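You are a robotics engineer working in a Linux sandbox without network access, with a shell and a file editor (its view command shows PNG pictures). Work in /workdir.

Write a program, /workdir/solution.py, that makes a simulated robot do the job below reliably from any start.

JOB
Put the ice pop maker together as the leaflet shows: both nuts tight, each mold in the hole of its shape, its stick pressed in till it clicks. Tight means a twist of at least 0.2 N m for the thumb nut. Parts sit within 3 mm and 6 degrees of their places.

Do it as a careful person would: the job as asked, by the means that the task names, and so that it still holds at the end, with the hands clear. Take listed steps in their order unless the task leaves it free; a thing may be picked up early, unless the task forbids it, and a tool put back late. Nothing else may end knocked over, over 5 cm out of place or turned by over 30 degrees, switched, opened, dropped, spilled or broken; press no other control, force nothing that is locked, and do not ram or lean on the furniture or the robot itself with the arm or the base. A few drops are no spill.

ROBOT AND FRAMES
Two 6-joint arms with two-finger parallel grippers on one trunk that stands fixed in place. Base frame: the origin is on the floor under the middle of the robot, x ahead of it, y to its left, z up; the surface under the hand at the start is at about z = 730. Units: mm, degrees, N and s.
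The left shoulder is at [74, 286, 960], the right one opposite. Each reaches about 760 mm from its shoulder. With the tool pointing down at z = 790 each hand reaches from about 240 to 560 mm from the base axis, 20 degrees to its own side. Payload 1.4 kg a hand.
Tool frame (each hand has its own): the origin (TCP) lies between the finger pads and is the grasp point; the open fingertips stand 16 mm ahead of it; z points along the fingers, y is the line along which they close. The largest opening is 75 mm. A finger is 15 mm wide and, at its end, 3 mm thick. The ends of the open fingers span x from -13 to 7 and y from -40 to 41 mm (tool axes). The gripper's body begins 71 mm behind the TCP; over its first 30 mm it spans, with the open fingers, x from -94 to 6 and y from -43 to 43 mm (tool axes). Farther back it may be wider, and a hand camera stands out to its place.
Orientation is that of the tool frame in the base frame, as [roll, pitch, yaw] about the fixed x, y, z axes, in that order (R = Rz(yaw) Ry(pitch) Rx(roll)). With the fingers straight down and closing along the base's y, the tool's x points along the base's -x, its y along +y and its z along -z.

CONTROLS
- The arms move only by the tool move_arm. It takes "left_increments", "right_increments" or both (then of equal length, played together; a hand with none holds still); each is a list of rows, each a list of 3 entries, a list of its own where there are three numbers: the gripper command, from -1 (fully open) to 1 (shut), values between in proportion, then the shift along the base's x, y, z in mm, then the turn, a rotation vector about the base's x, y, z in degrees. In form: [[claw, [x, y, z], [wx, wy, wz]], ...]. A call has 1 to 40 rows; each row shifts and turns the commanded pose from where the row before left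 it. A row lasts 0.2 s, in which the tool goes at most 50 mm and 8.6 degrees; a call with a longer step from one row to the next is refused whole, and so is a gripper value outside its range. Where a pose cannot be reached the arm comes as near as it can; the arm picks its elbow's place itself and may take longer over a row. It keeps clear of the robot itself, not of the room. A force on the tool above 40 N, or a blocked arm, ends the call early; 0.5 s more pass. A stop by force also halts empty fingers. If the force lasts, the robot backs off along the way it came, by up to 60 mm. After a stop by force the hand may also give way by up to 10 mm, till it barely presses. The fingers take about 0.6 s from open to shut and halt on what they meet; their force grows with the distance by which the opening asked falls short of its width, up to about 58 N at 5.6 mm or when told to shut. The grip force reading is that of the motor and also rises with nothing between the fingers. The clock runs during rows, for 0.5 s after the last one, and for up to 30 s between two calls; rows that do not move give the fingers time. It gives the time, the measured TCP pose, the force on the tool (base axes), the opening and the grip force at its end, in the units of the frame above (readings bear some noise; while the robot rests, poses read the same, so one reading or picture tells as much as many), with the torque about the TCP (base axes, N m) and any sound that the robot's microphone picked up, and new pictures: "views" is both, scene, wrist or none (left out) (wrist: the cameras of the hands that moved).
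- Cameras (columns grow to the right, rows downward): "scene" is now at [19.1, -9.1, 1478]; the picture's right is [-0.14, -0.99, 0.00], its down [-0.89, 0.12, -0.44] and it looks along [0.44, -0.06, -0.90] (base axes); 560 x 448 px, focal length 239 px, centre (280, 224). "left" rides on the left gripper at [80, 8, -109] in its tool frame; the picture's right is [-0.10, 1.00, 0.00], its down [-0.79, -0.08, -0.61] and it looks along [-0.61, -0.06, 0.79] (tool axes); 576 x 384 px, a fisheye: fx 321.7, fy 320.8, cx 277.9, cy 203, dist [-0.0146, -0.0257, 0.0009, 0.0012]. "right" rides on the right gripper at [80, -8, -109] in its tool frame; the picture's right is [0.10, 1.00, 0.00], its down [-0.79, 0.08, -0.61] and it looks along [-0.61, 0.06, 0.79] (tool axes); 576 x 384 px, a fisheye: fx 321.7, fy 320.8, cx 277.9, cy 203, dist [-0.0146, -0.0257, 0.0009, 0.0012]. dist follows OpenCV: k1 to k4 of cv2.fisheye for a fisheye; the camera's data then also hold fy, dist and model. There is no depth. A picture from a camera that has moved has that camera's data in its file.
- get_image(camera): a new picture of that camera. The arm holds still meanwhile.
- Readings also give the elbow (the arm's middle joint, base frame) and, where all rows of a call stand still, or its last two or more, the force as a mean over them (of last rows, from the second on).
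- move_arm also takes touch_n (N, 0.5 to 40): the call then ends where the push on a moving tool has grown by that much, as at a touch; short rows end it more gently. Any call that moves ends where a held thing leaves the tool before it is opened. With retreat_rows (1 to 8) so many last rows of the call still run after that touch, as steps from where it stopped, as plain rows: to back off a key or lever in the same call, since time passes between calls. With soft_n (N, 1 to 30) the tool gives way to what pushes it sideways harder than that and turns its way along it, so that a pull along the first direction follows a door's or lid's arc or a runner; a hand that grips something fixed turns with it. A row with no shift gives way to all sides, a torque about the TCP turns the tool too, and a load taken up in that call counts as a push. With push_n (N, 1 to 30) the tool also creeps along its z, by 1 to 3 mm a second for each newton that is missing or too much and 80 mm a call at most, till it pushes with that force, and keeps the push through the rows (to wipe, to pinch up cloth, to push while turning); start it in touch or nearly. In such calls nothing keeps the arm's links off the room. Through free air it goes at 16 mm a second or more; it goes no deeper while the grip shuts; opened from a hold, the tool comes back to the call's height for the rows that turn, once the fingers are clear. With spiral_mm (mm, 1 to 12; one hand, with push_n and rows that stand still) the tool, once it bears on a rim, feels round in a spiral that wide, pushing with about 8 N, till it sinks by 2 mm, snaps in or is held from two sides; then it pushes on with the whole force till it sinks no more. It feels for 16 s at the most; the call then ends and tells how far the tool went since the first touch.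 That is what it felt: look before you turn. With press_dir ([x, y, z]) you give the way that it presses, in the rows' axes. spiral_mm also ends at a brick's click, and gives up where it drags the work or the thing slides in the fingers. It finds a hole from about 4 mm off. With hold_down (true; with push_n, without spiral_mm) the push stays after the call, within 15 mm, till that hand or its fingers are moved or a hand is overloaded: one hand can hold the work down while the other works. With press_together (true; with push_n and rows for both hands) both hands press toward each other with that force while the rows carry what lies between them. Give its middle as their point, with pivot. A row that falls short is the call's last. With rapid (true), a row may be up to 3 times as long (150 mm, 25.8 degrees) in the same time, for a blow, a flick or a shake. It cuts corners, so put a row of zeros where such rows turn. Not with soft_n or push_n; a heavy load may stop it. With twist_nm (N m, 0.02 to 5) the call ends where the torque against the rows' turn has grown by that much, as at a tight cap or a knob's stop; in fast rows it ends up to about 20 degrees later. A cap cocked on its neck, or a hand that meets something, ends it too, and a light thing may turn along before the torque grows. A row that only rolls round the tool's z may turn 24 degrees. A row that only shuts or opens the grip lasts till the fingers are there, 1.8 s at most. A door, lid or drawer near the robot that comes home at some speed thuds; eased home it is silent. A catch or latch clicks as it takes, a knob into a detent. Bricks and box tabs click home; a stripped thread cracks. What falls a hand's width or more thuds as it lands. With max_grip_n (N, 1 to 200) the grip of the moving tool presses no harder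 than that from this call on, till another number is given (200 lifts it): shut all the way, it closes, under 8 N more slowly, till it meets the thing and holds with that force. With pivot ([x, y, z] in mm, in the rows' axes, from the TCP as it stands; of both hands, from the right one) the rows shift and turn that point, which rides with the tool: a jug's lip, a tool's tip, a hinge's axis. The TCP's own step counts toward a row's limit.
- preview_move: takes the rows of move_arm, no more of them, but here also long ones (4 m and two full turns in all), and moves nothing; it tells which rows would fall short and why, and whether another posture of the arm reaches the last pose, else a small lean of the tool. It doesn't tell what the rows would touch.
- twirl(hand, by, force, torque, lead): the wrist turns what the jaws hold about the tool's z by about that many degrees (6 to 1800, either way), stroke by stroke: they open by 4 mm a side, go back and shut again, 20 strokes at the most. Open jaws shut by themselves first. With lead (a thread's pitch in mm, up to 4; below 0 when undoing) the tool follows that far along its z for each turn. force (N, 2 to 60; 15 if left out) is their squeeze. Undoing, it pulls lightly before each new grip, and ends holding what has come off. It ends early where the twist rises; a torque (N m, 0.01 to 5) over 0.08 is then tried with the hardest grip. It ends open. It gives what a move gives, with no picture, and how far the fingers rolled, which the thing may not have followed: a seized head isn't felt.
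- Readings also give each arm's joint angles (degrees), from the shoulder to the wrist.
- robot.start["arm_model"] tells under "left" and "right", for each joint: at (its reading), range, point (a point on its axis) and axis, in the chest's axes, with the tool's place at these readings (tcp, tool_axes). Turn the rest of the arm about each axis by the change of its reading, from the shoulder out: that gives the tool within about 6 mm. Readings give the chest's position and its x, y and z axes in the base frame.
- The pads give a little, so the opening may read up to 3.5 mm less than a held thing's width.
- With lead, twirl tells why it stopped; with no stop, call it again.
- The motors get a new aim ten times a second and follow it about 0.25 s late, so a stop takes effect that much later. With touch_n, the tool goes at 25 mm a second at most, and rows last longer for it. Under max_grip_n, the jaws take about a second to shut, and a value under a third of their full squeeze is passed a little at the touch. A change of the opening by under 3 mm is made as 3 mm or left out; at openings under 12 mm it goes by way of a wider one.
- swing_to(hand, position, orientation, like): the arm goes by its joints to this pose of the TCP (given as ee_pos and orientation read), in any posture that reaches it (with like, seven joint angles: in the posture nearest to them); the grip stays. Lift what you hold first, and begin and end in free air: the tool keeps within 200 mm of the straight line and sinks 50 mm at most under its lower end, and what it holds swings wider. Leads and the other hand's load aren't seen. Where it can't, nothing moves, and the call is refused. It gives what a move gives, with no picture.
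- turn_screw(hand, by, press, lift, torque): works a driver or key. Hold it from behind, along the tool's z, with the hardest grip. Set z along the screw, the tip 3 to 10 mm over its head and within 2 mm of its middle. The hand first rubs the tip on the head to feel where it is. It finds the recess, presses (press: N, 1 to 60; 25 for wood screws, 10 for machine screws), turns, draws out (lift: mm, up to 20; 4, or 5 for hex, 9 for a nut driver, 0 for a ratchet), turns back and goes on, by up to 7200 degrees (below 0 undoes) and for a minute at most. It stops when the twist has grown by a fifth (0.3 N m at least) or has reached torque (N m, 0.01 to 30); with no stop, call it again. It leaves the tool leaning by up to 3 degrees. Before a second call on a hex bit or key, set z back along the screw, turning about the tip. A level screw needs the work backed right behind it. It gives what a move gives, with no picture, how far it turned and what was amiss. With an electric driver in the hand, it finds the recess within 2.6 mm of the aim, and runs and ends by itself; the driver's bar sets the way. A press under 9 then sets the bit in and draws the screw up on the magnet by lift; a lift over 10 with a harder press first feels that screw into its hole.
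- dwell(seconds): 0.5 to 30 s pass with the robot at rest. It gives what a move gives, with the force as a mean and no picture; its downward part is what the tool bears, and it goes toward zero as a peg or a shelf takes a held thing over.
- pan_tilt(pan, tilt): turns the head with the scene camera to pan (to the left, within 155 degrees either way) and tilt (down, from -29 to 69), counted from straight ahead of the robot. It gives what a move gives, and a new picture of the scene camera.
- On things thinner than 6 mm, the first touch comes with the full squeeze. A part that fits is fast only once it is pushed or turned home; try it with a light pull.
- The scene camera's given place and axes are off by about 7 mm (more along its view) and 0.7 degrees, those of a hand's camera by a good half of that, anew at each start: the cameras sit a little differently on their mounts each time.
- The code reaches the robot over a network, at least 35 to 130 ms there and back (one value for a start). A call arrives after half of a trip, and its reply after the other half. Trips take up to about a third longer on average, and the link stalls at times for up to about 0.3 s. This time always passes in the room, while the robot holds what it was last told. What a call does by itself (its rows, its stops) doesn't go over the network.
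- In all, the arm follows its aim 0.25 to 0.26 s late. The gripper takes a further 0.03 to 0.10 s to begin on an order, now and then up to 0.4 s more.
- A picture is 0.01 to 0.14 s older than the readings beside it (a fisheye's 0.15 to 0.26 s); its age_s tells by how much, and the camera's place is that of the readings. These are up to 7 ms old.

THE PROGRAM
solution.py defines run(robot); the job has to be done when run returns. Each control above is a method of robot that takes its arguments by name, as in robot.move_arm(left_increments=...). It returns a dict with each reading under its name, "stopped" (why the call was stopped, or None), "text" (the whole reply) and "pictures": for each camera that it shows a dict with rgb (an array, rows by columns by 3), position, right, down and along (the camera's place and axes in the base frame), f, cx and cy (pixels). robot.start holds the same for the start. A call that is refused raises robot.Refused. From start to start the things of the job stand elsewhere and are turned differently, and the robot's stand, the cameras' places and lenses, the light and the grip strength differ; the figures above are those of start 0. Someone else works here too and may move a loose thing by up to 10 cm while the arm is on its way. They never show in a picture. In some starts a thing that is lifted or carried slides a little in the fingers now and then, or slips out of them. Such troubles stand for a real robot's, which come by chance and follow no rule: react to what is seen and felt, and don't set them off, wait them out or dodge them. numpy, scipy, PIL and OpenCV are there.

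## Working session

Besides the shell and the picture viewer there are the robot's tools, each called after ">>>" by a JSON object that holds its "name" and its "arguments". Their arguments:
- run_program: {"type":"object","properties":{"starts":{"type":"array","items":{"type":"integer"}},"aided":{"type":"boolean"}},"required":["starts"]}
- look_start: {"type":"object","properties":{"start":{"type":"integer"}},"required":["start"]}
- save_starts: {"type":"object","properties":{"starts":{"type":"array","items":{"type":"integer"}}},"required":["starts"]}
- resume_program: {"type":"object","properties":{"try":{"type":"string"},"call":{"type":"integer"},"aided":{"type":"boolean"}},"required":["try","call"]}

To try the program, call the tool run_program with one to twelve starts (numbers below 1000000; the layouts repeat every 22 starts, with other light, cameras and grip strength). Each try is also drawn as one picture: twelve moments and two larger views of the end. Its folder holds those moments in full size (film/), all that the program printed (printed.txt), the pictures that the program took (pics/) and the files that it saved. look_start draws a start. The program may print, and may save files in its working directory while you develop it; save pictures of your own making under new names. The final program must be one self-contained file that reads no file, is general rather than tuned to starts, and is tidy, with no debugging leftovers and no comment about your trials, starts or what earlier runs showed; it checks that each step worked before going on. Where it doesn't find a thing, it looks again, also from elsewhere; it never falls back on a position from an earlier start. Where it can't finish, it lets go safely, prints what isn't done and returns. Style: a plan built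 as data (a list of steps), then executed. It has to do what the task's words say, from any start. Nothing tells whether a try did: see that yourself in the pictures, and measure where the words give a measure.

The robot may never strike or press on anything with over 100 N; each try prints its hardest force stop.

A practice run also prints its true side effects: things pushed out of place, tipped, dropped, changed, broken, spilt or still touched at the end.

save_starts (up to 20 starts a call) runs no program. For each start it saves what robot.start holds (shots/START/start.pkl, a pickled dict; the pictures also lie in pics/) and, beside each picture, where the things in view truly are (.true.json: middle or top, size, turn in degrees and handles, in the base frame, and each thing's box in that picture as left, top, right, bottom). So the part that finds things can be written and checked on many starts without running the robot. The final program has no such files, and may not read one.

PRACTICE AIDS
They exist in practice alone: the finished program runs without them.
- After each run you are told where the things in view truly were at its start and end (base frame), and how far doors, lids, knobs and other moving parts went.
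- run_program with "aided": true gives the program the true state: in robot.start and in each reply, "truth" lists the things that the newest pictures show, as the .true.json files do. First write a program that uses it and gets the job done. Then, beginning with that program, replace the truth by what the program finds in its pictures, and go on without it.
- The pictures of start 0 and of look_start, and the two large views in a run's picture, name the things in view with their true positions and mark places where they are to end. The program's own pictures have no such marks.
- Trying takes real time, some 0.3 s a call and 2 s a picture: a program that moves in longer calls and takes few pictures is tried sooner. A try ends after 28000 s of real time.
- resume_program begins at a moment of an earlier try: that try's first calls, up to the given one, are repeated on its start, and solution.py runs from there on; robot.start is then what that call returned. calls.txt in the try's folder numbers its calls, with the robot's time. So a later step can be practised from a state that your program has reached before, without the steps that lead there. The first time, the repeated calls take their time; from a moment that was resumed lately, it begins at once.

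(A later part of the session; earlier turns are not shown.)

```bash
cd /workdir && cat src/k_seats.py src/l_handling.py src/m_fitting.py
```

```text
# ------------------------------------------------------------------ where the parts belong

NUT_STARTS, NUT_ENDS, NUT_PINCH = STUD_TOP - 6.5, STAND_TOP + PLATE_TOP, 90.0
WAIST = 27.0  # A flat mold narrows inside where a stick has so far still to go.
TOWARD = {"left": Y, "right": -Y, "far": X, "near": -X}
STIFFNESS = np.array([1.4, 1.4, 1.4, 0.175, 0.175, 0.175])


def turned(at, turns):
    return pose(rot(Z, turns), at)


def farthest(body, points, where):
    """Of some points in a thing's frame, the one that lies most to a side of the table."""
    return max(points, key=lambda point: apply(body.T, point) @ TOWARD[where])


def built_in(world, kind, where):
    for body in world.all(kind):
        if body.home == where:
            return body
    raise Failure(f"the {where} {kind} is not in its place")


def sweep(world, hand, stand):
    """The tool's poses, 4 degrees apart, through which a hand can turn a nut clockwise on a stand."""
    poses = stand.T @ turned((0, 0, NUT_PINCH), -np.arange(0, 720, 4)) @ pose(DOWN, -DOWN @ PAD)
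    space = Space(world, hand, alone=True)
    free = (space.arm.solve(poses)[1] > 6) & (space.arm.solve(shifted(poses, 30 * Z))[1] > 2)
    free &= space.room(poses, 40.0) > 3
    runs = [list(run) for is_free, run in itertools.groupby(range(len(poses)), free.__getitem__) if is_free]
    return poses[max(runs, key=len, default=[])]


def seat_of(world, kind, where):
    form, base = kind.split()[0], world.one("base")
    if kind == "stand":
        at = farthest(base, [(end * STUD_X, 0, SOCKET_FLOOR) for end in (1, -1)], where)
        return Seat(base, turned(at, (0, 180)), [(SOCKET_TOP - SOCKET_FLOOR, 0.7)], 50)
    if kind == "plate":
        return Seat(base, turned((0, 0, SOCKET_FLOOR + STAND_TOP), (0, 180)), [(STUD_TOP - STAND_TOP, 0.7)], 50)
    if kind == "nut":
        stand = built_in(world, "stand", where)
        spans = {hand: len(sweep(world, hand, stand)) for hand in HANDS}
        hands = [hand for hand in HANDS if spans[hand] >= np.clip(max(spans.values()), 15, 35)]
        return Seat(stand, turned(NUT_STARTS * Z, range(0, 360, 30)), [(STUD_TOP - NUT_STARTS, 0.7)], 6, hands)
    plate = built_in(world, "plate", "top")
    if family(kind) == "mold":
        at = farthest(plate, [at for hole, at in HOLES if hole == form], where) + (PLATE_TOP - COLLAR) * Z
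        turns = range(0, 360, {"round": 30, "square": 90, "flat": 180}[form])
        return Seat(plate, turned(at, turns), [(COLLAR, 1.5), (14, 1.0)], 62)
    mold = built_in(world, form + " mold", where)
    lengthwise = azimuth(mold.T[:3, :3].T @ plate.T[:3, 0])
    turn_by = lengthwise if form == "round" else 90 * round(lengthwise / 90)
    gates = [(CAP, 1.5)] + [(WAIST, 1.0)] * (form == "flat") + [(CAP - PLUG + 1, 0.9)]
    return Seat(mold, turned((MOLD_TOP - CAP) * Z, (turn_by, turn_by + 180)), gates, 80)


def rack_seats(world):
    """The holes of the rack in which no stick stands."""
    rack = world.one("rack")
    caps = np.array([apply(stick.T, PLUG * Z) for stick in world.all("stick")])
    return [Seat(rack, turned(at - PLUG * Z, range(0, 360, 30)), [(PLUG, 1.0)], 95)
            for at in RACK_HOLES if norm(caps - apply(rack.T, at)).min() > 25]


def misfit(body, seat):
    """How far a part's middle lies beside and over its place in a seat, and how much it leans there."""
    T = invert(seat.parent.T) @ body.T
    off = apply(T, body.shape.centre) - apply(seat.poses[0], body.shape.centre)
    return norm(off[:2]), off[2], angle(T[:3, 2], Z)


def sits(body, seat, margin=1.0):
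    beside, over, lean = misfit(body, seat)
    lowest = NUT_ENDS - NUT_STARTS if body.kind == "nut" else 0
    highest = 2 if family(body.kind) == "stick" else 0
    return beside < 6 * margin and lowest - 3 * margin < over < highest + 2.5 * margin and lean < 6 * margin


def straining(hand, aims, force):
    """The joint angles to aim at for the fingertips, blocked at some poses, to push with a force."""
    q = joints(hand, aims)[0]
    T, points, axes = links(hand, q)
    return q + np.cross(axes, apply(T, FINGERTIP)[..., None, :] - points) @ force / 1000 / STIFFNESS
# ------------------------------------------------------------------ taking, carrying and letting go

GRIP_FORCE = {"base": 50, "stand": 50, "plate": 200, "nut": 40, "mold": 25, "stick": 50}
NUDGED = np.array([1.5, 1.5, 0.3, 0.5, 0.5, 2.5])


class Handler(Surveyor):
    """Takes things and moves them."""

    whim = 0.0

    def confirm(self, body, hand):
        """Looks at a thing that is about to be taken, and makes sure that it is where it was."""
        world, before = self.world, body.T
        world.loosen([body], NUDGED)
        pictures = self.look(hand)
        if body.support < 0.5 and not body.arm:
            world.refit(pictures, body)
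            body.doubted |= body.evidence > 20 and body.support < 0.4
        self.expect_no_surprise()
        if body.kind == "nut" and not body.arm and world.turn_up(pictures, body):
            raise Failure("the nut lies the other way up")
        if norm(gap(before, body.T)[0]) > 10 or angle(before[:3, 2], body.T[:3, 2]) > 8:
            raise Failure(f"the {body.kind} has moved")

    def widest(self, body, hand, local, least):
        """The widest opening from the least up with which the fingers have room on their way in."""
        openings = np.minimum(least + np.array([14, 9, 4, 0]), FULL_OPEN)
        space = Space(self.world, hand, [body])
        room = np.min([space.room(np.tile(backed(body.T @ local, distance), (4, 1, 1)), openings)
                       for distance in (0, 15, 32, STAND_OFF)], 0)
        return openings[np.minimum(room, (openings - least) / 2 + 4.5).argmax()]

    def reach(self, body, hand, local, opening):
        """Brings the open fingers round a thing, to a pose in its frame."""
        self.openings[hand] = opening
        self.travel(hand, backed(body.T @ local, STAND_OFF), alone=not body.arm)
        self.confirm(body, hand)
        self.slide(hand, backed(body.T @ local, 32))
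        self.settle(hand, backed(body.T @ local, 26), 1.5, 1.0, 1)
        self.slide(hand, body.T @ local, pace=5)
        self.settle(hand, body.T @ local, 1.5, 1.2, 4)
        if norm(gap(self.arms[hand].T, body.T @ local)[0]) > 3.5:
            self.world.loosen([body], 2 * NUDGED)
            raise Failure(f"the {hand} hand does not get to the {body.kind}")

    def pinch(self, body, hold):
        """Brings the fingers round a thing and shuts them on it."""
        local, least = hold.askew or (hold.T, hold.width + AJAR)
        self.reach(body, hold.hand, local, self.widest(body, hold.hand, local, least))
        self.open_to(hold.hand, 0, max_grip_n=GRIP_FORCE[family(body.kind)])
        if not max(hold.width - 5, 0.8) < self.arms[hold.hand].opening < hold.width + 3.5:
            body.doubted = not body.arm
            raise Failure(f"the {body.kind} is not between the fingers")

    def note_held(self, body, hold):
        """Takes in that the fingers have shut on a thing, which centres it and turns it flat to them."""
        world, arm = self.world, self.arms[hold.hand]
        T, axes, pad = arm.T @ invert(hold.T), arm.T[:3, :3], apply(arm.T, PAD)
        if hold.askew:
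            world.put(body, T, np.array([2.5, 1, 2.5, 3, 6, 3]), arm, axes, pad)
        else:
            world.pass_to(body, arm)
            world.loosen([body], np.array([0.4, 3, 0.4, 3, 1.5, 3]), axes, pad)
            world.tie(body, T, arm, np.array([4, 0.3, 4, 0.8, 6, 0.8]), axes, pad)

    def check_hold(self, body):
        """Makes sure by a picture how a thing lies in the fingers."""
        self.look(body.arm.hand)
        self.expect_no_surprise()

    def take(self, body, hold):
        self.pinch(body, hold)
        self.note_held(body, hold)
        start, body.home = self.arms[hold.hand].T, None
        first = unit(hold.exit[0]) * min(norm(hold.exit[0]), 7)
        for by in along([first, *hold.exit], 30):
            self.slide(hold.hand, shifted(start, by), pace=7, rest=0)
        self.check_hold(body)

    def let_go(self, hand):
        """Opens the fingers and draws them back."""
        arm = self.arms[hand]
        self.world.jolt(arm)
        if arm.load:
            self.world.pass_to(arm.load, None)
        self.open_to(hand, arm.opening + AJAR + 2)
        self.slide(hand, backed(arm.T, 50), pace=8)

    def hand_over(self, body, leg):
        giver = body.arm.hand
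        self.travel(giver, leg.T @ invert(body.grip))
        self.check_hold(body)
        self.pinch(body, leg.next)
        self.note_held(body, leg.next)
        self.let_go(giver)
        self.world.jolt(body.arm)
        self.park(giver)
        self.check_hold(body)

    def put_down(self, body, T):
        """Sets a held thing down on a flat place."""
        hand = body.arm.hand
        self.travel(hand, shifted(T, 30 * Z) @ invert(body.grip))
        self.look(hand)
        self.line_up(body, shifted(T, 6 * Z), 3)
        self.lower(hand, body.T[2, 3] - T[2, 3] + 3)
        self.let_go(hand)
        rest = shifted(T, (body.T[:3, 3] - T[:3, 3]) * (1, 1, 0))
        self.world.put(body, rest, np.array([3, 3, 1, 1, 1, 4] if T[2, 2] > 0.99 else [4, 4, 3, 6, 6, 6]))
        self.look(hand)

    def lay_aside(self, body):
        """Frees the hand that holds a thing, by putting the thing wherever it can rest."""
        planner = Planner(self.world, body)
        for leans in (RESTS[family(body.kind)][:1], RESTS[family(body.kind)]):
            T = planner.shelf(planner.held(), leans=leans)
            if T is not None:
                return self.put_down(body, T)
        raise Failure(f"there is no place to put the {body.kind} down")

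    def fetch(self, bodies, seat):
        """Gets one of some parts into a hand that can seat it; gives the part and its pose in the seat."""
        bodies = [body for body in bodies if body.arm] or bodies
        for _ in range(5):
            legs = [(body, Planner(self.world, body, self.whim).leg(seat)) for body in bodies]
            body, leg = min(legs, key=lambda each: each[1].cost if each[1] else np.inf)
            if not leg:
                if body.arm:
                    self.lay_aside(body)
                break
            bodies = [body]
            if not body.arm:
                self.take(body, leg.hold)
            if leg.to == "seat":
                return body, leg.T
            if leg.to == "over":
                self.hand_over(body, leg)
            else:
                self.put_down(body, leg.T)
        raise Failure(f"no way is found to bring the {bodies[0].kind} to its place")

    def withdraw(self, hand):
        """Gets a hand out of a tight spot, back along its fingers or upward."""
        arm, space = self.arms[hand], Space(self.world, hand)
        load = arm.load and (arm.load.shape, arm.load.grip)
        if not load and self.openings[hand] == 0:
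            self.relax(hand)
            self.open_to(hand, arm.opening + AJAR + 5)
        if space.room([arm.T], load=load)[0] > 12:
            return
        ways = [np.array(between(arm.T, shifted(arm.T, length * way), 10, 9))
                for length in (50, 90) for way in ((Z,) if load else (-arm.T[:3, 2], Z))]
        ways = [way for way in ways if arm.solve(way)[1].min() > 1]
        if ways:
            rooms = [space.room(way, load=load) for way in ways]
            self.slide(hand, ways[np.argmax([min(room[-1], 15) + 3 * room.min() for room in rooms])][-1], pace=7)

    def off_by(self, body, T, level):
        """How far a thing lies sideways from where it would be at pose T, from its underside up to a level."""
        low, high = body.shape.solids[0].low, body.shape.solids[0].high
        corners = block((low[0], high[0]), (low[1], high[1]), (0, level)) * (0.85, 0.5, 1)
        return norm((apply(body.T, corners) - apply(T, corners))[:, :2]).max()

    def line_up(self, body, T, within, level=0.0, tries=6):
        """Brings a held thing to T, until it lies no more than so far to the side or meets something below."""
        hand = body.arm.hand
        while tries > 0:
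            above = max(body.T[2, 3] - T[2, 3] - 12, 0)
            self.slide(hand, shifted(T, above * Z) @ invert(body.grip), pace=6)
            tries -= 0.25 if above else 1
            if self.strain(hand) > 7 or self.off_by(body, T, level) < within and abs(body.T[2, 3] - T[2, 3]) < 2:
                break

    def lower(self, hand, depth):
        """Aims the tool so much lower, less by what it presses on something already."""
        depth -= max(self.strain(hand) - 4, 0)
        self.steer(hand, [shifted(self.aims[hand], -depth * Z)], 3, 9)
# ------------------------------------------------------------------ fitting the parts

SEATED = np.array([0.6, 0.6, 0.4, 0.6, 0.6, 1.5])
NUT_OPENING, TIGHT = 40.0, 0.33


class Fitter(Handler):
    """Puts parts into their seats, screws them on and presses them home."""

    def wiggle(self, hand, radius):
        aim = self.aims[hand]
        circle = rot(Z, np.arange(0, 720, 60)) @ X * radius
        self.steer(hand, [shifted(aim, by) for by in circle] + [aim], 8, 8)

    def insert(self, body, seat, T):
        """Lowers a held part into its seat, past each rim on the way, and keeps hold of it."""
        hand = body.arm.hand

        def over(height):
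            return shifted(seat.parent.T @ T, height * Z)

        def height():
            return body.centre[2] - apply(over(0), body.shape.centre)[2]

        self.travel(hand, over(seat.gates[0][0] + 14) @ invert(body.grip))
        for gate, play in seat.gates:
            for attempt in range(6):
                if attempt or height() > gate + 20:
                    self.line_up(body, over(gate + 9), 2)
                self.check_hold(body)
                astray = CHANCE.normal(size=3) * (1, 1, 0) * 0.35 * attempt
                self.line_up(body, shifted(over(gate + 3), astray), play, seat.gates[0][0] - gate)
                self.lower(hand, min(10, gate + 4))
                if height() > gate - 2.5:
                    self.wiggle(hand, 5)
                if height() < gate - 2.5:
                    break
                self.world.jolt(body.arm)
                self.world.loosen([seat.parent], SEATED)
                self.lower(hand, -10)
            else:
                raise Failure(f"the {body.kind} does not go in")
        if gate > 9:
            self.line_up(body, over(4), 2, tries=1)
        if height() > 1:
            self.lower(hand, min(height(), 6) + 4)
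        if height() > 3 and family(body.kind) != "stick":
            self.wiggle(hand, 5)

    def set_in(self, body, seat, T):
        """Puts a held part into its seat, lets go of it and makes sure that it sits there."""
        world, hand = self.world, body.arm.hand
        self.insert(body, seat, T)
        self.lower(hand, 0)
        self.let_go(hand)
        world.loosen([body], np.array([1, 1, 1.5, 1.5, 1.5, 1.5]))
        world.shake(0.5)
        self.look(hand)
        self.expect_no_surprise()
        if not sits(body, seat, 2 if seat.parent.kind == "rack" else 1):
            raise Failure(f"the {body.kind} does not sit in its place")
        if family(body.kind) != "stick":
            T = seat.parent.T @ T
            world.tie(body, T, seat.parent, SEATED, T[:3, :3], T[:3, 3])

    def twist_nut(self, hand, stand, degrees, press=0.0, **options):
        """Turns the tool clockwise about a stud, pressing down by so much for all but the last of the way."""
        T, turns = self.arms[hand].T, np.linspace(0, degrees, 1 + math.ceil(degrees / 8))[1:]
        about = stand.T @ turned(np.zeros(3), -turns) @ invert(stand.T)
        sunk = press * (turns < degrees - 20)
        return self.follow(hand, shifted(about @ T, -sunk[:, None] * Z), 8.5, **options)

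    def start_nut(self, nut, seat):
        """Sets a held nut on its stud and gives it the first turn."""
        hand, stand = nut.arm.hand, seat.parent
        poses = sweep(self.world, hand, stand)
        self.insert(nut, seat, turned(NUT_STARTS * Z, azimuth((invert(stand.T) @ poses[1] @ nut.grip)[:3, 0])))
        self.twist_nut(hand, stand, 4 * len(poses) - 12, twist_nm=0.2)
        self.lower(hand, 0)
        self.world.jolt(nut.arm)
        self.world.pass_to(nut, None)
        self.world.put(nut, stand.T @ pose(at=NUT_STARTS * Z), SEATED)

    def regrip_nut(self, hand, poses, index, force):
        """Opens the fingers round a nut, rolls them to one of the poses of the sweep and shuts them again."""
        arm = self.arms[hand]
        self.open_to(hand, NUT_OPENING)
        now = (poses[:, :3, 0] @ arm.T[:3, 0]).argmax()
        way = np.linspace(now, index, 1 + math.ceil(abs(now - index) / 4)).round().astype(int)
        self.follow(hand, poses[way], 20, rapid=True)
        self.settle(hand, poses[index], 1.5, 1.5, 2)
        self.open_to(hand, 0, max_grip_n=force)
        if not 21 < arm.opening < 30:
            raise Failure("the nut is not between the fingers")

    def tighten(self, hand, stand, poses):
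        """Turns a nut on in small steps with a hard grip; tells whether the twist has risen far enough."""
        self.regrip_nut(hand, poses, max(len(poses) // 2 - 10, 0), 200)
        torques = [0.0]
        while len(torques) < 24 and min(torques[-2:]) < TIGHT and torques[-1] < TIGHT + 0.09:
            self.twist_nut(hand, stand, 3)
            torques.append(self.reply[hand + "_torque"][2])
        self.relax(hand)
        return np.sort(torques)[-3:].mean() > TIGHT - 0.05

    def screw_down(self, nut, seat, hand):
        """Turns a nut that sits on its stud, stroke by stroke, until it is tight."""
        world, arm, stand = self.world, self.arms[hand], seat.parent
        poses = sweep(world, hand, stand)
        if norm(arm.T[:3, 3] - poses[0, :3, 3]) > 10:
            self.reach(nut, hand, invert(nut.T) @ poses[0], NUT_OPENING)
        for _ in range(10 + 900 // len(poses)):
            self.regrip_nut(hand, poses, 0, 15)
            if self.twist_nut(hand, stand, 4 * len(poses) - 8, 3, twist_nm=0.15):
                continue
            self.open_to(hand, NUT_OPENING)
            world.shake()
            world.put(nut, stand.T @ pose(at=(NUT_ENDS + 1.5) * Z), np.array([1, 1, 2.5, 1, 1, 1]))
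            self.look(hand)
            poses = sweep(world, hand, stand)
            if apply(invert(stand.T), nut.T[:3, 3])[2] < NUT_ENDS + 3 and self.tighten(hand, stand, poses):
                self.let_go(hand)
                world.shake(2)
                self.look(hand)
                return
        raise Failure("the nut does not come tight")

    def pressing(self, body, sites, force):
        """The best hand, pose in a thing's frame and opening with which the fingertips bear on one of some sites."""
        options, tips = [], block((-4.5, 5.8), (0,), FINGERTIP[2:])
        for (point, axis, opening, cost), side, lean in itertools.product(sites, (1, -1), range(-40, 41, 5)):
            along_fingers = rot(axis, lean) @ -Z
            R = np.c_[np.cross(side * axis, along_fingers), side * axis, along_fingers]
            lowest = min(tips @ R.T, key=lambda tip: tip[2]) if lean else R @ FINGERTIP
            options.append((pose(R, point - lowest), opening, cost + (lean / 40) ** 2))
        every = Grasps(*map(np.array, zip(*options)))
        poses, best = body.T @ every.poses, (np.inf,)
        for hand in HANDS:
            space = Space(self.world, hand, [body], alone=True)
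            costs = hardship(space, [backed(poses, distance) for distance in (0, 25, STAND_OFF)], every.widths)
            q, strained = space.arm.solve(poses)[0], straining(hand, poses, force)
            costs += every.costs + norm(strained - q) / 15 + self.whim * CHANCE.random(len(costs))
            costs[joints(hand, links(hand, strained)[0])[1] < 3] = np.inf
            if costs.min() < best[0]:
                best = costs.min(), hand, every.poses[costs.argmin()], every.widths[costs.argmin()]
        if len(best) == 1:
            raise Failure(f"no hand can press on the {body.kind}")
        return best[1:]

    def press(self, body, sites, way, forces):
        """Pushes on a thing with the fingertips, ever harder till it clicks; gives the last force."""
        hand, local, opening = self.pressing(body, sites, forces[-1] * way)
        world, arm, snaps = self.world, self.arms[hand], self.snaps
        self.reach(body, hand, shifted(local, 4 * Z), opening)
        self.lower(hand, 7)
        start, touch = self.aims[hand], arm.T
        for force in forces:
            through = self.steer(hand, [links(hand, straining(hand, start, force * way))[0]], 7, 2, 2)
            if self.snaps > snaps or not through or norm(gap(touch, arm.T)[0]) > 16:
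                break
        self.steer(hand, [start], 20, 5)
        self.slide(hand, backed(arm.T, STAND_OFF), pace=8)
        world.jolt(arm)
        world.shake(2)
        if family(body.kind) == "stick":
            world.loosen([body], np.array([0.5, 0.5, 2, 1, 1, 1]))
        self.look(hand)
        return force

    def press_home(self, stick, seat):
        """Pushes on a stick's cap at both sides of the handle, and a little inward lest the assembly tip."""
        plate, snaps = self.world.one("plate"), self.snaps
        inward = -plate.T[:3, 1] * np.sign(apply(invert(plate.T), stick.centre)[1])
        sites = [((CAP + 4) * Z, X, 27, 0), ((CAP + 4) * Z, Y, 17, 1)]
        force = self.press(stick, sites, unit(0.2 * inward - Z), (8, 14, 20, 25, 30, 34, 37))
        if self.snaps == snaps and (misfit(stick, seat)[1] > 0.8 or force < 30):
            raise Failure(f"the {stick.kind} does not click")

    def straighten(self):
        """Presses the plate level again, if the stands have rocked in their sockets and stuck there."""
        base, plate = self.world.one("base"), built_in(self.world, "plate", "top")
        for ends in ((1, -1), (1,), (-1,), ()):
            rise = plate.T[:3, 1] @ base.T[:3, 2]
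            if abs(rise) < 2.2 * RAD:
                return
            sites = [(np.array([end * 112, 25 * np.sign(rise), PLATE_TOP]), axis, 3, 0)
                     for end in ends for axis in rot(Z, range(0, 180, 30)) @ X]
            if sites:
                self.press(plate, sites, -Z, (8, 16, 22))
        raise Failure("the plate does not lie level")
```

```bash
cd /workdir && cat src/h_survey.py src/i_grasps.py src/j_planner.py
```

```text
# ------------------------------------------------------------------ the survey of the table

STANDING = np.array([6, 6, 0.3, 0.05, 0.05, 2])
COUNTS = {"plate": 1, **{kind: 2 for kind in sorted(PARTS, key=lambda kind: family(kind) != "mold")}}


def lattice(low, high, height, step=25):
    return block(np.arange(low[0], high[0], step), np.arange(low[1], high[1], step), (height,))


class Surveyor(Rig):
    """Finds the things on the table, and finds them again."""

    @contextlib.contextmanager
    def aloft(self, height):
        """Keeps the arms so far over the table, clear of things that are not yet found."""
        self.world.floor = TABLE + height
        try:
            yield
        finally:
            self.world.floor = TABLE

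    def find_furniture(self):
        world, picture = self.world, self.overview()
        for body in [body for body in world.bodies if body.kind != "platform"]:
            world.remove(body)
        finder = Finder(world, [picture])

        def find(kind, around, reach, turns=12):
            T, _, share = finder.level(kind, around, reach, turns)
            if share < 0.4:
                raise Failure(f"the {kind} is not seen")
            finder.paint(world.add(kind, T, STANDING * (1, 1, 10 if kind == "plate" else 1, 1, 1, 1)))
            return T[:3, 3]

        base = find("base", pose(rot(Z, 90), (450, 0, TABLE)), (220, 300))
        rack = find("rack", pose(at=base + (-50, -300, 0)), 130)
        board = find("board", pose(at=base + (-50, 300, 0)), 130)
        find("plate", pose(at=board + 20 * Z), 130)
        find("leaflet", pose(at=(rack + board) / 2 + 190 * X), 40, 5)
        world.fit([picture], world.bodies)
        world.table = np.array([rack[:2] - (190, 240), board[:2] + (200, 240)])
        return picture

    def free_of_things(self, points):
        for body in self.world.bodies:
            points = points[body.shape.distance(apply(invert(body.T), points), 5) > 4]
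        return points

    def box(self, centre=np.zeros(3), reach=1000):
        """The corners of the room over the table within reach of a point."""
        low, high = self.world.table
        return (np.r_[np.maximum(centre[:2] - reach, low - 40), TABLE],
                np.r_[np.minimum(centre[:2] + reach, high + 40), TABLE + 170])

    def survey(self, *_):
        world = self.world
        for hand in HANDS:
            self.open_to(hand, FULL_OPEN)
        pictures = [self.find_furniture()]
        rack, board = world.one("rack").T, world.one("board").T
        left = lattice(board[:2, 3] - (150, 170), board[:2, 3] + (140, 30), TABLE + 60)
        right = self.free_of_things(lattice(rack[:2, 3] - (205, 140), rack[:2, 3] + (140, 190), TABLE + 25))
        roof = apply(rack, np.repeat(RACK_HOLES, 4, 0) + 20 * Z)
        with self.aloft(125):
            pictures += self.scan("left", left, 4)
            pictures += self.scan("right", np.vstack([right, roof]), 6)
        self.collect(pictures, *self.box())
        unsure = [body for body in world.all("stick") if body.evidence < 200]
        if self.missing() or unsure:
            hidden = sum(in_sight(world, each.tool, right) for each in pictures[1:]) < 2
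            pictures += self.scan("right", right[hidden | (CHANCE.random(len(right)) < 0.2)], 4, pictures, 170, 78)
            for body in unsure:
                world.remove(body)
            self.collect(pictures, *self.box())
        self.review()

    def missing(self):
        return [kind for kind, count in COUNTS.items() if len(self.world.all(kind)) < count]

    def adopt(self, kind, T, pictures):
        body = self.world.add(kind, T, np.array([2, 2, 2, 2, 2, 4.0]))
        self.world.fit(pictures, [body], current=False)
        if kind == "nut":
            self.world.turn_up(pictures, body)
        return body

    def collect(self, pictures, low, high, former=()):
        """Adds the missing parts that the pictures show within a box, or where such a part was before."""
        world = self.world
        for picture in pictures:
            world.aim(picture)
        finder = Finder(world, pictures)
        holders = [world.one("rack").T @ pose(rot(Z, 90), (x, -80, BOARD_TOP)) for x in (0, 95)]
        for kind in self.missing():
            likely = [body.T for body in former if body.kind == kind] + holders * (kind == "stand")
            while kind in self.missing():
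                finder.tune(kind)
                found = [finder.judge(kind, T) for T in likely]
                if kind != "stand" or not any(merit for _, merit in found):
                    found.append(finder.loose(kind, low, high))
                T, merit = max(found, key=lambda each: each[1])
                if not merit:
                    break
                finder.paint(self.adopt(kind, T, pictures))

    def comb(self, centre, reach, most, height):
        """Pictures of a stretch of the table from several sides."""
        points = self.free_of_things(lattice(*self.box(centre, reach), TABLE + 30, min(reach / 6, 40)))
        pictures = []
        with self.aloft(height):
            for hand in HANDS:
                own = points[SIDE[hand] * points[:, 1] < 60]
                if len(own) > 0.3 * len(points):
                    pictures += self.scan(hand, own, most, flattest=60 if height > 100 else 78)
        return pictures

    def find_again(self, body):
        """Looks for a thing around the place where it was, ever more widely."""
        world = self.world
        riders = world.built() if body.kind == "base" else []
        if body.home or riders:
            world.shake(6)
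        pictures = [self.overview()] + self.comb(body.centre, 120, 3, 125)
        world.fit(pictures, [body], current=False)
        if body.support > 0.55 and body.evidence > 40:
            body.doubted = False
        elif body.kind in COUNTS:
            world.remove(body)
            self.collect(pictures, *self.box(body.centre, 260), [body])
        else:
            T, _, share = Finder(world, pictures, [body]).level(body.kind, body.T, 130, 40)
            if share < 0.4:
                raise Failure(f"the {body.kind} is not seen")
            for other in riders:
                other.T = T @ invert(body.T) @ other.T
            body.T, body.doubted = T, False
            world.loosen([body] + riders, STANDING)
            world.fit(pictures, [body] + riders, current=False)

    def review(self):
        """Finds again whatever is in doubt, and searches the whole table for what is missing."""
        for _ in range(8):
            doubted = [body for body in self.world.bodies if body.doubted and not body.arm]
            if doubted:
                self.find_again(max(doubted, key=lambda body: body.shape.radius))
        pictures = []
        for height in (125, 50):
            if self.missing():
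                pictures += [self.overview()] + self.comb(np.zeros(3), 1000, 5, height)
                self.collect(pictures, *self.box())

    def expect_no_surprise(self):
        for body in self.world.bodies:
            if body.doubted:
                raise Failure(f"the {body.kind} is not where it was")
# ------------------------------------------------------------------ grasps, and the choice among them

AJAR, STAND_OFF = 9.0, 55.0


def grasp_sites(kind):
    """Where a thing can be pinched: the point, the line of closing, the width there, and a cost."""
    form = kind.split()[0]
    around = [rot(Z, a) @ X for a in range(0, 180, 30)]
    if form in FORMS:
        length, width = FORMS[form][1:3]
        sides = [(axis, length) for axis in around] if form == "round" else [(X, length), (Y, width)]
    if kind == "base":
        return [((end * STUD_X, y, 32), X, 21, abs(y) / 40) for end in (1, -1) for y in (-20, 0, 20)]
    if kind == "stand":
        return [((0, y, z), X, 12.2, abs(y) / 30 + (56 - z) / 60) for y in (-17, 0, 17) for z in (56, 36, 12)] + [
            ((0, 0, z), Y, 56, 0.8 + (58 - z) / 60) for z in (58, 35, 12)]
    if kind == "plate":
        return [((0, 0, z), axis, width, cost + (z - 14) / 4) for z in (14, 16)
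                for axis, width, cost in ((Y, 10, 0), (X, 46, 1))]
    if kind == "nut":
        return [((0, 0, z), axis, 25, cost) for z, cost in ((11, 0), (14, 0.6), (7, 1.2)) for axis in around]
    if family(kind) == "mold":
        return [((0, 0, z), axis, size - 9.2 * max(1 - z / COLLAR, 0), cost) for axis, size in sides
                for z, cost in ((87, 0), (89.5, 0.25), (55, 0.6), (25, 0.8))]
    return ([((0, 0, z), Y, 11, cost) for z, cost in ((82, 0), (91, 0.2), (100, 0.6))] + [((0, 0, 98), X, 21, 1.2)]
            + [((0, 0, z), axis, width, cost + (40 - z) / 40) for z in (8, 24, 40)
               for axis, width, cost in ((Y, 3, 0.4), (X, 10, 0.6))]
            + [((0, 0, CAP + 2), axis, size + 4, 1.0) for axis, size in sides[::3 if form == "round" else 1]])


def backed(poses, distance):
    """Tool poses drawn back along the fingers."""
    return poses @ pose(at=-distance * Z)


class Grasps:
    """Poses of the tool in a thing's frame, with the width between the fingers and a cost for each."""

    def __init__(self, poses, widths, costs):
        self.poses, self.widths, self.costs = poses, np.asarray(widths, float), np.asarray(costs, float)

    def __getitem__(self, which):
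        return Grasps(self.poses[which], self.widths[which], self.costs[which])


@functools.lru_cache(maxsize=None)
def grasps_of(kind):
    poses, widths, costs = [], [], []
    for point, axis, width, cost in grasp_sites(kind):
        for side, lean in itertools.product((1, -1), range(0, 360, 15)):
            along = rot(axis, lean) @ -Z
            R = np.c_[np.cross(side * axis, along), side * axis, along]
            poses.append(pose(R, point - R @ PAD))
            widths.append(width)
            costs.append(cost)
    every, thing = Grasps(np.array(poses), widths, costs), [(SHAPES[kind], np.eye(4))]
    every = every[hand_room(every.poses, every.widths + 4, thing) > 0.9]
    for distance in (8, 18, 30, 45):
        every = every[hand_room(backed(every.poses, distance), every.widths + AJAR + 5, thing) > 1.5]
    for astray in (2.5, 4.5):
        rooms = [hand_room(every.poses @ pose(at=astray * way), every.widths + 4, thing)
                 for way in rot(Y, (-90, -45, 0, 45, 90)) @ Z]
        every.costs += 0.6 * (np.min(rooms, 0) < 0.5)
    return every


def sharing(kind, T, width):
    """The room that each grasp of a thing has beside a hand that holds it with its tool at T."""
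    every = grasps_of(kind)
    holder = [(shape, T @ local) for shape, local, _ in hand_pieces(width + AJAR)]
    room = hand_room(every.poses, every.widths + AJAR, holder)
    for distance in (20, STAND_OFF):
        i = np.flatnonzero(room > 2)
        if len(i):
            leaving = [(shape, backed(T, distance) @ local) for shape, local, _ in hand_pieces(width + AJAR)]
            room[i] = np.min([room[i], hand_room(backed(every.poses[i], distance), every.widths[i] + AJAR, holder),
                              hand_room(every.poses[i], every.widths[i], leaving)], 0)
    return room


def hardship(space, stages, openings):
    """The cost of each of some ways of the tool, given as its poses at each stage; infinite if it is barred."""
    slack = np.min([space.arm.solve(poses)[1] for poses in stages], 0)
    room = np.where(slack > 4, ROOMY, 0)
    for poses in stages:
        i = np.flatnonzero(room > 1)
        if len(i):
            room[i] = np.minimum(room[i], space.room(poses[i], openings[i]))
    return np.where(room > 1, 2 * ramp(slack, 18, 4) ** 2 + 0.3 * ramp(slack, 45, 10) + 4 * ramp(room, 6, 1) ** 2, np.inf)


def best_of(costs, poses, count):
    """The cheapest few of some grasps that are not much alike."""
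    costs, chosen = costs.copy(), []
    while len(chosen) < count and np.isfinite(costs.min()):
        chosen.append(costs.argmin())
        costs[norm((poses - poses[chosen[-1]])[:, :3].reshape(-1, 12) / np.tile((1, 1, 1, 50), 3)) < 0.6] += 0.7
        costs[chosen[-1]] = np.inf
    return chosen
# ------------------------------------------------------------------ planning a part's way

# A hand's hold on a part: the tool's pose in the part's frame, the width between the fingers, its cost, the
# shifts by which the part leaves its place, and the tool's pose and opening before the fingers shut, if askew.
Hold = collections.namedtuple("Hold", "hand T width cost exit askew", defaults=[None, None])
# Where a part goes with a hold: to its "seat", onto a "shelf" to be taken anew, or "over" to the other hand.
Leg = collections.namedtuple("Leg", "cost hold to T next", defaults=[None])
# A part's seat: the thing that has it, the part's poses there, the heights over them at which the part has to
# get past a rim (each with its play), the tool's greatest angle from the upright, and the hands that may do it.
Seat = collections.namedtuple("Seat", "parent poses gates lean hands", defaults=[HANDS])
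REGRASP = 3.0
ASKEW = np.array([2, 4, 2, 22, 8, 22, 8.0])
RESTS = {"stick": (104, 116), "mold": (0, 83, 180), "stand": (0, 90), "nut": (0, 90, 180), "plate": (0,)}


def along(shifts, step):
    """Shifts at most a step apart along a way from zero through the given shifts."""
    corners = np.vstack([np.zeros(3), shifts])
    return np.vstack([np.linspace(a, b, 1 + max(1, math.ceil(norm(b - a) / step)))[1:]
                      for a, b in zip(corners, corners[1:])])


class Planner:
    """Finds the holds by which a part gets from where it is to a seat; whim varies the choice."""

    def __init__(self, world, body, whim=0.0, without=()):
        every = grasps_of(body.kind)
        self.every = Grasps(every.poses, every.widths, every.costs + whim * CHANCE.random(len(every.costs)))
        self.world, self.body, self.sharing = world, body, {}
        self.spaces = {hand: Space(world, hand, [body, *without], alone=True) for hand in HANDS}

    def free(self, poses):
        return self.spaces["left"].piece_room(self.body.shape, poses)

    def exits(self):
        """Ways by which the part gets clear of what is around it: straight up, or else sideways first."""
        T = self.body.T
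        heights = np.arange(5, 125, 5.0)
        room = self.free(shifted(T, heights[:, None] * Z))
        stuck = T[2, 2] > 0.97
        if stuck or room.min() > -1.2:
            clear = np.flatnonzero((np.minimum.accumulate(room[::-1])[::-1] >= min(room.max(), 12) - 2) & (heights > 20))
            yield 0.0, [heights[clear[0] if len(clear) else -1] * Z]
            if stuck:
                return
        ways = [[lift * Z, lift * Z + length * way, (lift + 50) * Z + length * way]
                for lift in (3, 9, 17) for length in (15, 30, 50, 75, 105, 135) for way in rot(Z, range(0, 360, 15)) @ X]
        steps = [along(way, 7) for way in ways]
        rooms = np.split(self.free(shifted(T, np.vstack(steps))), np.cumsum([len(each) for each in steps]))
        costs = np.array([0.5 + norm(way[1]) / 80 + 0.15 * ramp(room, 5, -1).sum() + 9 * ramp(room[-1], 6, 0)
                          if room.min() > -1.2 else np.inf for way, room in zip(ways, rooms)])
        for _ in range(4):
            best = costs.argmin()
            if costs[best] < 8:
                yield costs[best], ways[best]
            costs[[angle(way[1] * (1, 1, 0), ways[best][1] * (1, 1, 0)) < 35 for way in ways]] = np.inf

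    def takings(self, hand, grasps, openings, exits):
        """The cost of taking the part with each of some grasps, and the way out that goes with it."""
        space, poses = self.spaces[hand], self.body.T @ grasps.poses
        reaching = hardship(space, [backed(poses, distance) for distance in (0, 15, 32, STAND_OFF)], openings)
        i, costs = np.flatnonzero(np.isfinite(reaching)), np.full((len(exits), len(poses)), np.inf)
        for k, (cost, way) in enumerate(exits if len(i) else ()):
            leaving = hardship(space, [shifted(poses[i], by) for by in along(way, 22)], grasps.widths[i])
            costs[k, i] = cost + np.maximum(reaching[i], leaving) + grasps.costs[i] + 0.4 * (1 + poses[i, 2, 2])
        return costs.min(0), [exits[k][1] for k in costs.argmin(0)]

    def askew(self, index, changes):
        """Grasps that are shifted and turned about the pads, and opened wider, by shares of ASKEW."""
        every, changes = self.every[index], changes * ASKEW
        R = Rotation.from_rotvec(changes[:, 3:6], degrees=True).as_matrix()
        poses = every.poses @ pose(R, PAD + changes[:, :3] - R @ PAD)
        openings = np.minimum(every.widths + 13 + changes[:, 6], FULL_OPEN)
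        return Grasps(poses, every.widths, every.costs + 1 + norm(changes[:, 3:6:2]) / 15), openings

    def squeezes(self, hand, exits):
        """Holds for a cramped place: the fingers come in askew, and turn the part as they shut."""
        space, body = self.spaces[hand], self.body
        itself = [(body.shape, np.eye(4))]
        index = np.repeat(np.flatnonzero(space.arm.solve(body.T @ self.every.poses)[1] > -12), 12)
        changes = CHANCE.uniform(-1, 1, (len(index), 7))
        for kept, scale in ((120, 0.5), (60, 0.4), (40, 0.3), (30, 0.25), (20, 0.2), (20, 0.12), (12, 0.08), (12, 0)):
            if not len(index):
                return []
            grasps, openings = self.askew(index, changes)
            room = np.minimum(space.arm.solve(body.T @ grasps.poses)[1] - 3, 5)
            for distance in (0, 18, STAND_OFF):
                i = np.flatnonzero(room > -12)
                if len(i):
                    poses = backed(grasps.poses[i], distance)
                    room[i] = np.min([room[i], hand_room(poses, openings[i], itself) - 0.5,
                                      space.room(body.T @ poses, openings[i])], 0)
            best = np.argsort(grasps.costs / 2 - room)
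            best = best[np.sort(np.unique(index[best], return_index=True)[1])][:kept]
            best = np.repeat(best[room[best] > (-12 if scale else 1)], 16 if scale else 1)
            steps = CHANCE.normal(size=(len(best), 7)) * scale * (np.arange(len(best)) % 16 > 0)[:, None]
            index, changes = index[best], np.clip(changes[best] + steps, -1, 1)
        if not len(index):
            return []
        grasps, openings = self.askew(index, changes)
        costs, ways = self.takings(hand, grasps, openings, exits)
        square = self.every[index]
        return [Hold(hand, square.poses[i], square.widths[i], costs[i], ways[i], (grasps.poses[i], openings[i]))
                for i in best_of(costs, grasps.poses, 6)]

    def seatings(self, hand, grasps, seat):
        """The cost of seating the part with each of some grasps, and the best of the seat's poses for each."""
        poses = (seat.parent.T @ seat.poses)[:, None] @ grasps.poses
        lean = np.arccos((-poses[..., 2, 2]).clip(-1, 1)) / RAD
        costs, which = np.full(lean.shape, np.inf), np.nonzero((lean < seat.lean) & (hand in seat.hands))
        if len(which[0]):
            poses = poses[which]
            stages = [poses, backed(poses, 20), backed(poses, 45)]
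            stages += [shifted(poses, by) for by in along([(seat.gates[0][0] + 15) * Z], 30)]
            openings = grasps.widths[which[1]] + AJAR
            costs[which] = hardship(self.spaces[hand], stages, openings) + (lean[which] / 45) ** 2
        return costs.min(0) + grasps.costs, seat.poses[costs.argmin(0)]

    def holds(self, hand, costs, count, exits=None):
        every = self.every
        return [Hold(hand, every.poses[i], every.widths[i], costs[i], exits and exits[i])
                for i in best_of(costs, every.poses, count)]

    def first_holds(self, exits):
        holds = []
        for hand in HANDS:
            costs, ways = self.takings(hand, self.every, self.every.widths + AJAR, exits)
            holds += self.holds(hand, costs, 10, ways)
        if min([hold.cost for hold in holds] + [9]) > exits[0][0] + 2.5:
            holds += [hold for hand in HANDS for hold in self.squeezes(hand, exits)]
        return holds

    def crowding(self, hold):
        """The cost of each grasp while another hand has this hold."""
        key = hold.T.tobytes()
        if key not in self.sharing:
            room = sharing(self.body.kind, hold.T, hold.width)
            self.sharing[key] = np.where(room > 3, 3 * ramp(room, 16, 3) ** 2, np.inf)
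        return self.sharing[key]

    def meeting(self, giver, taker):
        """A pose of the part in the air at which two hands can both hold it."""
        R = Rotation.random(5000, CHANCE).as_matrix()
        poses = pose(R, CHANCE.uniform((310, -130, 880), (470, 130, 1060), (len(R), 3)) - R @ self.body.shape.centre)
        slack = np.min([self.world.arms[hold.hand].solve(backed(poses @ hold.T, distance))[1]
                        for hold in (giver, taker) for distance in (0, STAND_OFF)], 0)
        order = np.argsort(poses[:, 2, 3] / 100 + 3 * ramp(slack, 30, 8) + 99 * (slack < 8))[:60]
        poses = poses[order[slack[order] > 8]]
        for hold, distance in itertools.product((giver, taker), (0, STAND_OFF)):
            if len(poses):
                load = (self.body.shape, invert(hold.T)) if distance == 0 else None
                poses = poses[self.spaces[hold.hand].room(backed(poses @ hold.T, distance), hold.width + 20, load) > 20]
        for T in poses[:12]:
            arms = [self.world.arms[hold.hand] for hold in (giver, taker)]
            space = Space(self.world, taker.hand, self.world.bodies, alone=True)
            space.add_arm(arms[0], T @ giver.T, giver.width + AJAR)
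            ends = np.array([backed(T @ taker.T, distance) for distance in (0, STAND_OFF)])
            balls = [arm.balls(arm.solve(T @ hold.T)[0]) for arm, hold in zip(arms, (giver, taker))]
            if space.room(ends, taker.width + AJAR).min() > 2 and cdist(*balls).min() > 2 * ARM_BALL + 25:
                return T
        return None

    @functools.lru_cache(maxsize=4)
    def shelves(self, leans):
        """Poses at which the part can rest free on the table, a board or the rack."""
        world, shape = self.world, self.body.shape
        rack, board, plate = (world.one(kind) for kind in ("rack", "board", "plate"))
        areas = [(rack.T, (-150, 150), (200, 500), 0), (board.T, (-120, -115), (120, 115), BOARD_TOP),
                 (rack.T, (-120, -110), (120, 110), BOARD_TOP)]
        if shape.radius < 20:
            areas += [(rack.T, (-95, -5), (95, 110), RACK_TOP)]
            areas += [(plate.T, (x - 15, -4), (x + 15, 4), PLATE_TOP) for x in (-70, 70) if plate]
        spots = np.vstack([apply(T, CHANCE.uniform((*low, z), (*high, z), (300, 3))) for T, low, high, z in areas])
        spots = spots[cdist(spots, apply(rack.T, RACK_HOLES)).min(1) > 16]
        R = rot(Z, CHANCE.uniform(0, 360, len(spots))) @ rot(Y, CHANCE.choice(leans, len(spots)))
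        poses = pose(R, spots - (R @ shape.centre) * (1, 1, 0) - (R[:, 2] @ shape.corners.T).min(1)[:, None] * Z)
        poses = poses[self.free(shifted(poses, 15 * Z)) > 13.5]
        return poses[(self.free(shifted(poses, 30 * Z)) > 25) & (self.free(shifted(poses, 90 * Z)) > 25)]

    def shelf(self, *holds, leans=(0,)):
        """A pose at which the part can be put down with one hold and taken up with the next."""
        poses, costs = self.shelves(leans), 0
        for hold in holds:
            if len(poses):
                tools = poses @ hold.T
                stages = [tools, backed(tools, 25), backed(tools, STAND_OFF), shifted(tools, 40 * Z)]
                own = hardship(self.spaces[hold.hand], stages, np.full(len(poses), hold.width + 20))
                poses, costs = poses[np.isfinite(own)], (costs + own)[np.isfinite(own)]
        return poses[costs.argmin()] if len(poses) else None

    def chains(self, firsts, seat):
        """Orders of holds that may lead to the seat: cost, holds, and how each passes to the next."""
        every, stands = self.every, family(self.body.kind) in ("mold", "nut")
        floor = Shape("wood", [slab(900, 900, -50, 0)], step=900)
        seating = {hand: self.seatings(hand, every, seat)[0] for hand in HANDS}
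        lasts = [hold for hand in HANDS for hold in self.holds(hand, seating[hand], 8)]
        for first in firsts:
            taker = OTHER[first.hand]
            for last in self.holds(taker, seating[taker] + self.crowding(first), 4):
                yield first.cost + REGRASP + last.cost, (first, last), "over"
            upright = stands and hand_room(first.T[None], first.width + AJAR, [(floor, np.eye(4))])[0] > 1.5
            for last in lasts:
                if upright:
                    yield first.cost + REGRASP - 0.5 + last.cost, (first, last), "shelf"
                if last.hand == first.hand:
                    for middle in self.holds(taker, every.costs + self.crowding(first) + self.crowding(last), 2):
                        yield first.cost + 2 * REGRASP + middle.cost + last.cost, (first, middle, last), "over"

    def held(self):
        arm = self.body.arm
        return Hold(arm.hand, invert(self.body.grip), arm.opening, 0.0, None)

    def leg(self, seat):
        """The next leg of the part's way to the seat, from where it lies or with the hold that it is in."""
        if self.body.arm:
            return self.best_leg([self.held()], seat)
        exits = self.exits()
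        tried = list(itertools.islice(exits, 1))
        leg = tried and self.best_leg(self.first_holds(tried), seat)
        if not leg:
            tried += list(exits)
            leg = tried and self.best_leg(self.first_holds(tried), seat)
        return leg or None

    def best_leg(self, firsts, seat):
        cost, leg = np.inf, None
        for hand in seat.hands:
            own = [hold for hold in firsts if hold.hand == hand]
            if own:
                grasps = Grasps(np.array([hold.T for hold in own]), *zip(*(hold[2:4] for hold in own)))
                costs, poses = self.seatings(hand, grasps, seat)
                if costs.min() < cost:
                    cost = costs.min()
                    leg = Leg(cost, own[costs.argmin()], "seat", poses[costs.argmin()])
        if not firsts or cost < min(hold.cost for hold in firsts) + REGRASP:
            return leg
        for total, holds, how in sorted(self.chains(firsts, seat), key=lambda chain: chain[0])[:40]:
            if total > cost:
                break
            stations = [(self.meeting if how == "over" else self.shelf)(*pair) for pair in zip(holds, holds[1:])]
            if all(T is not None for T in stations):
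                return Leg(total, holds[0], how, stations[0], holds[1])
        return leg
```

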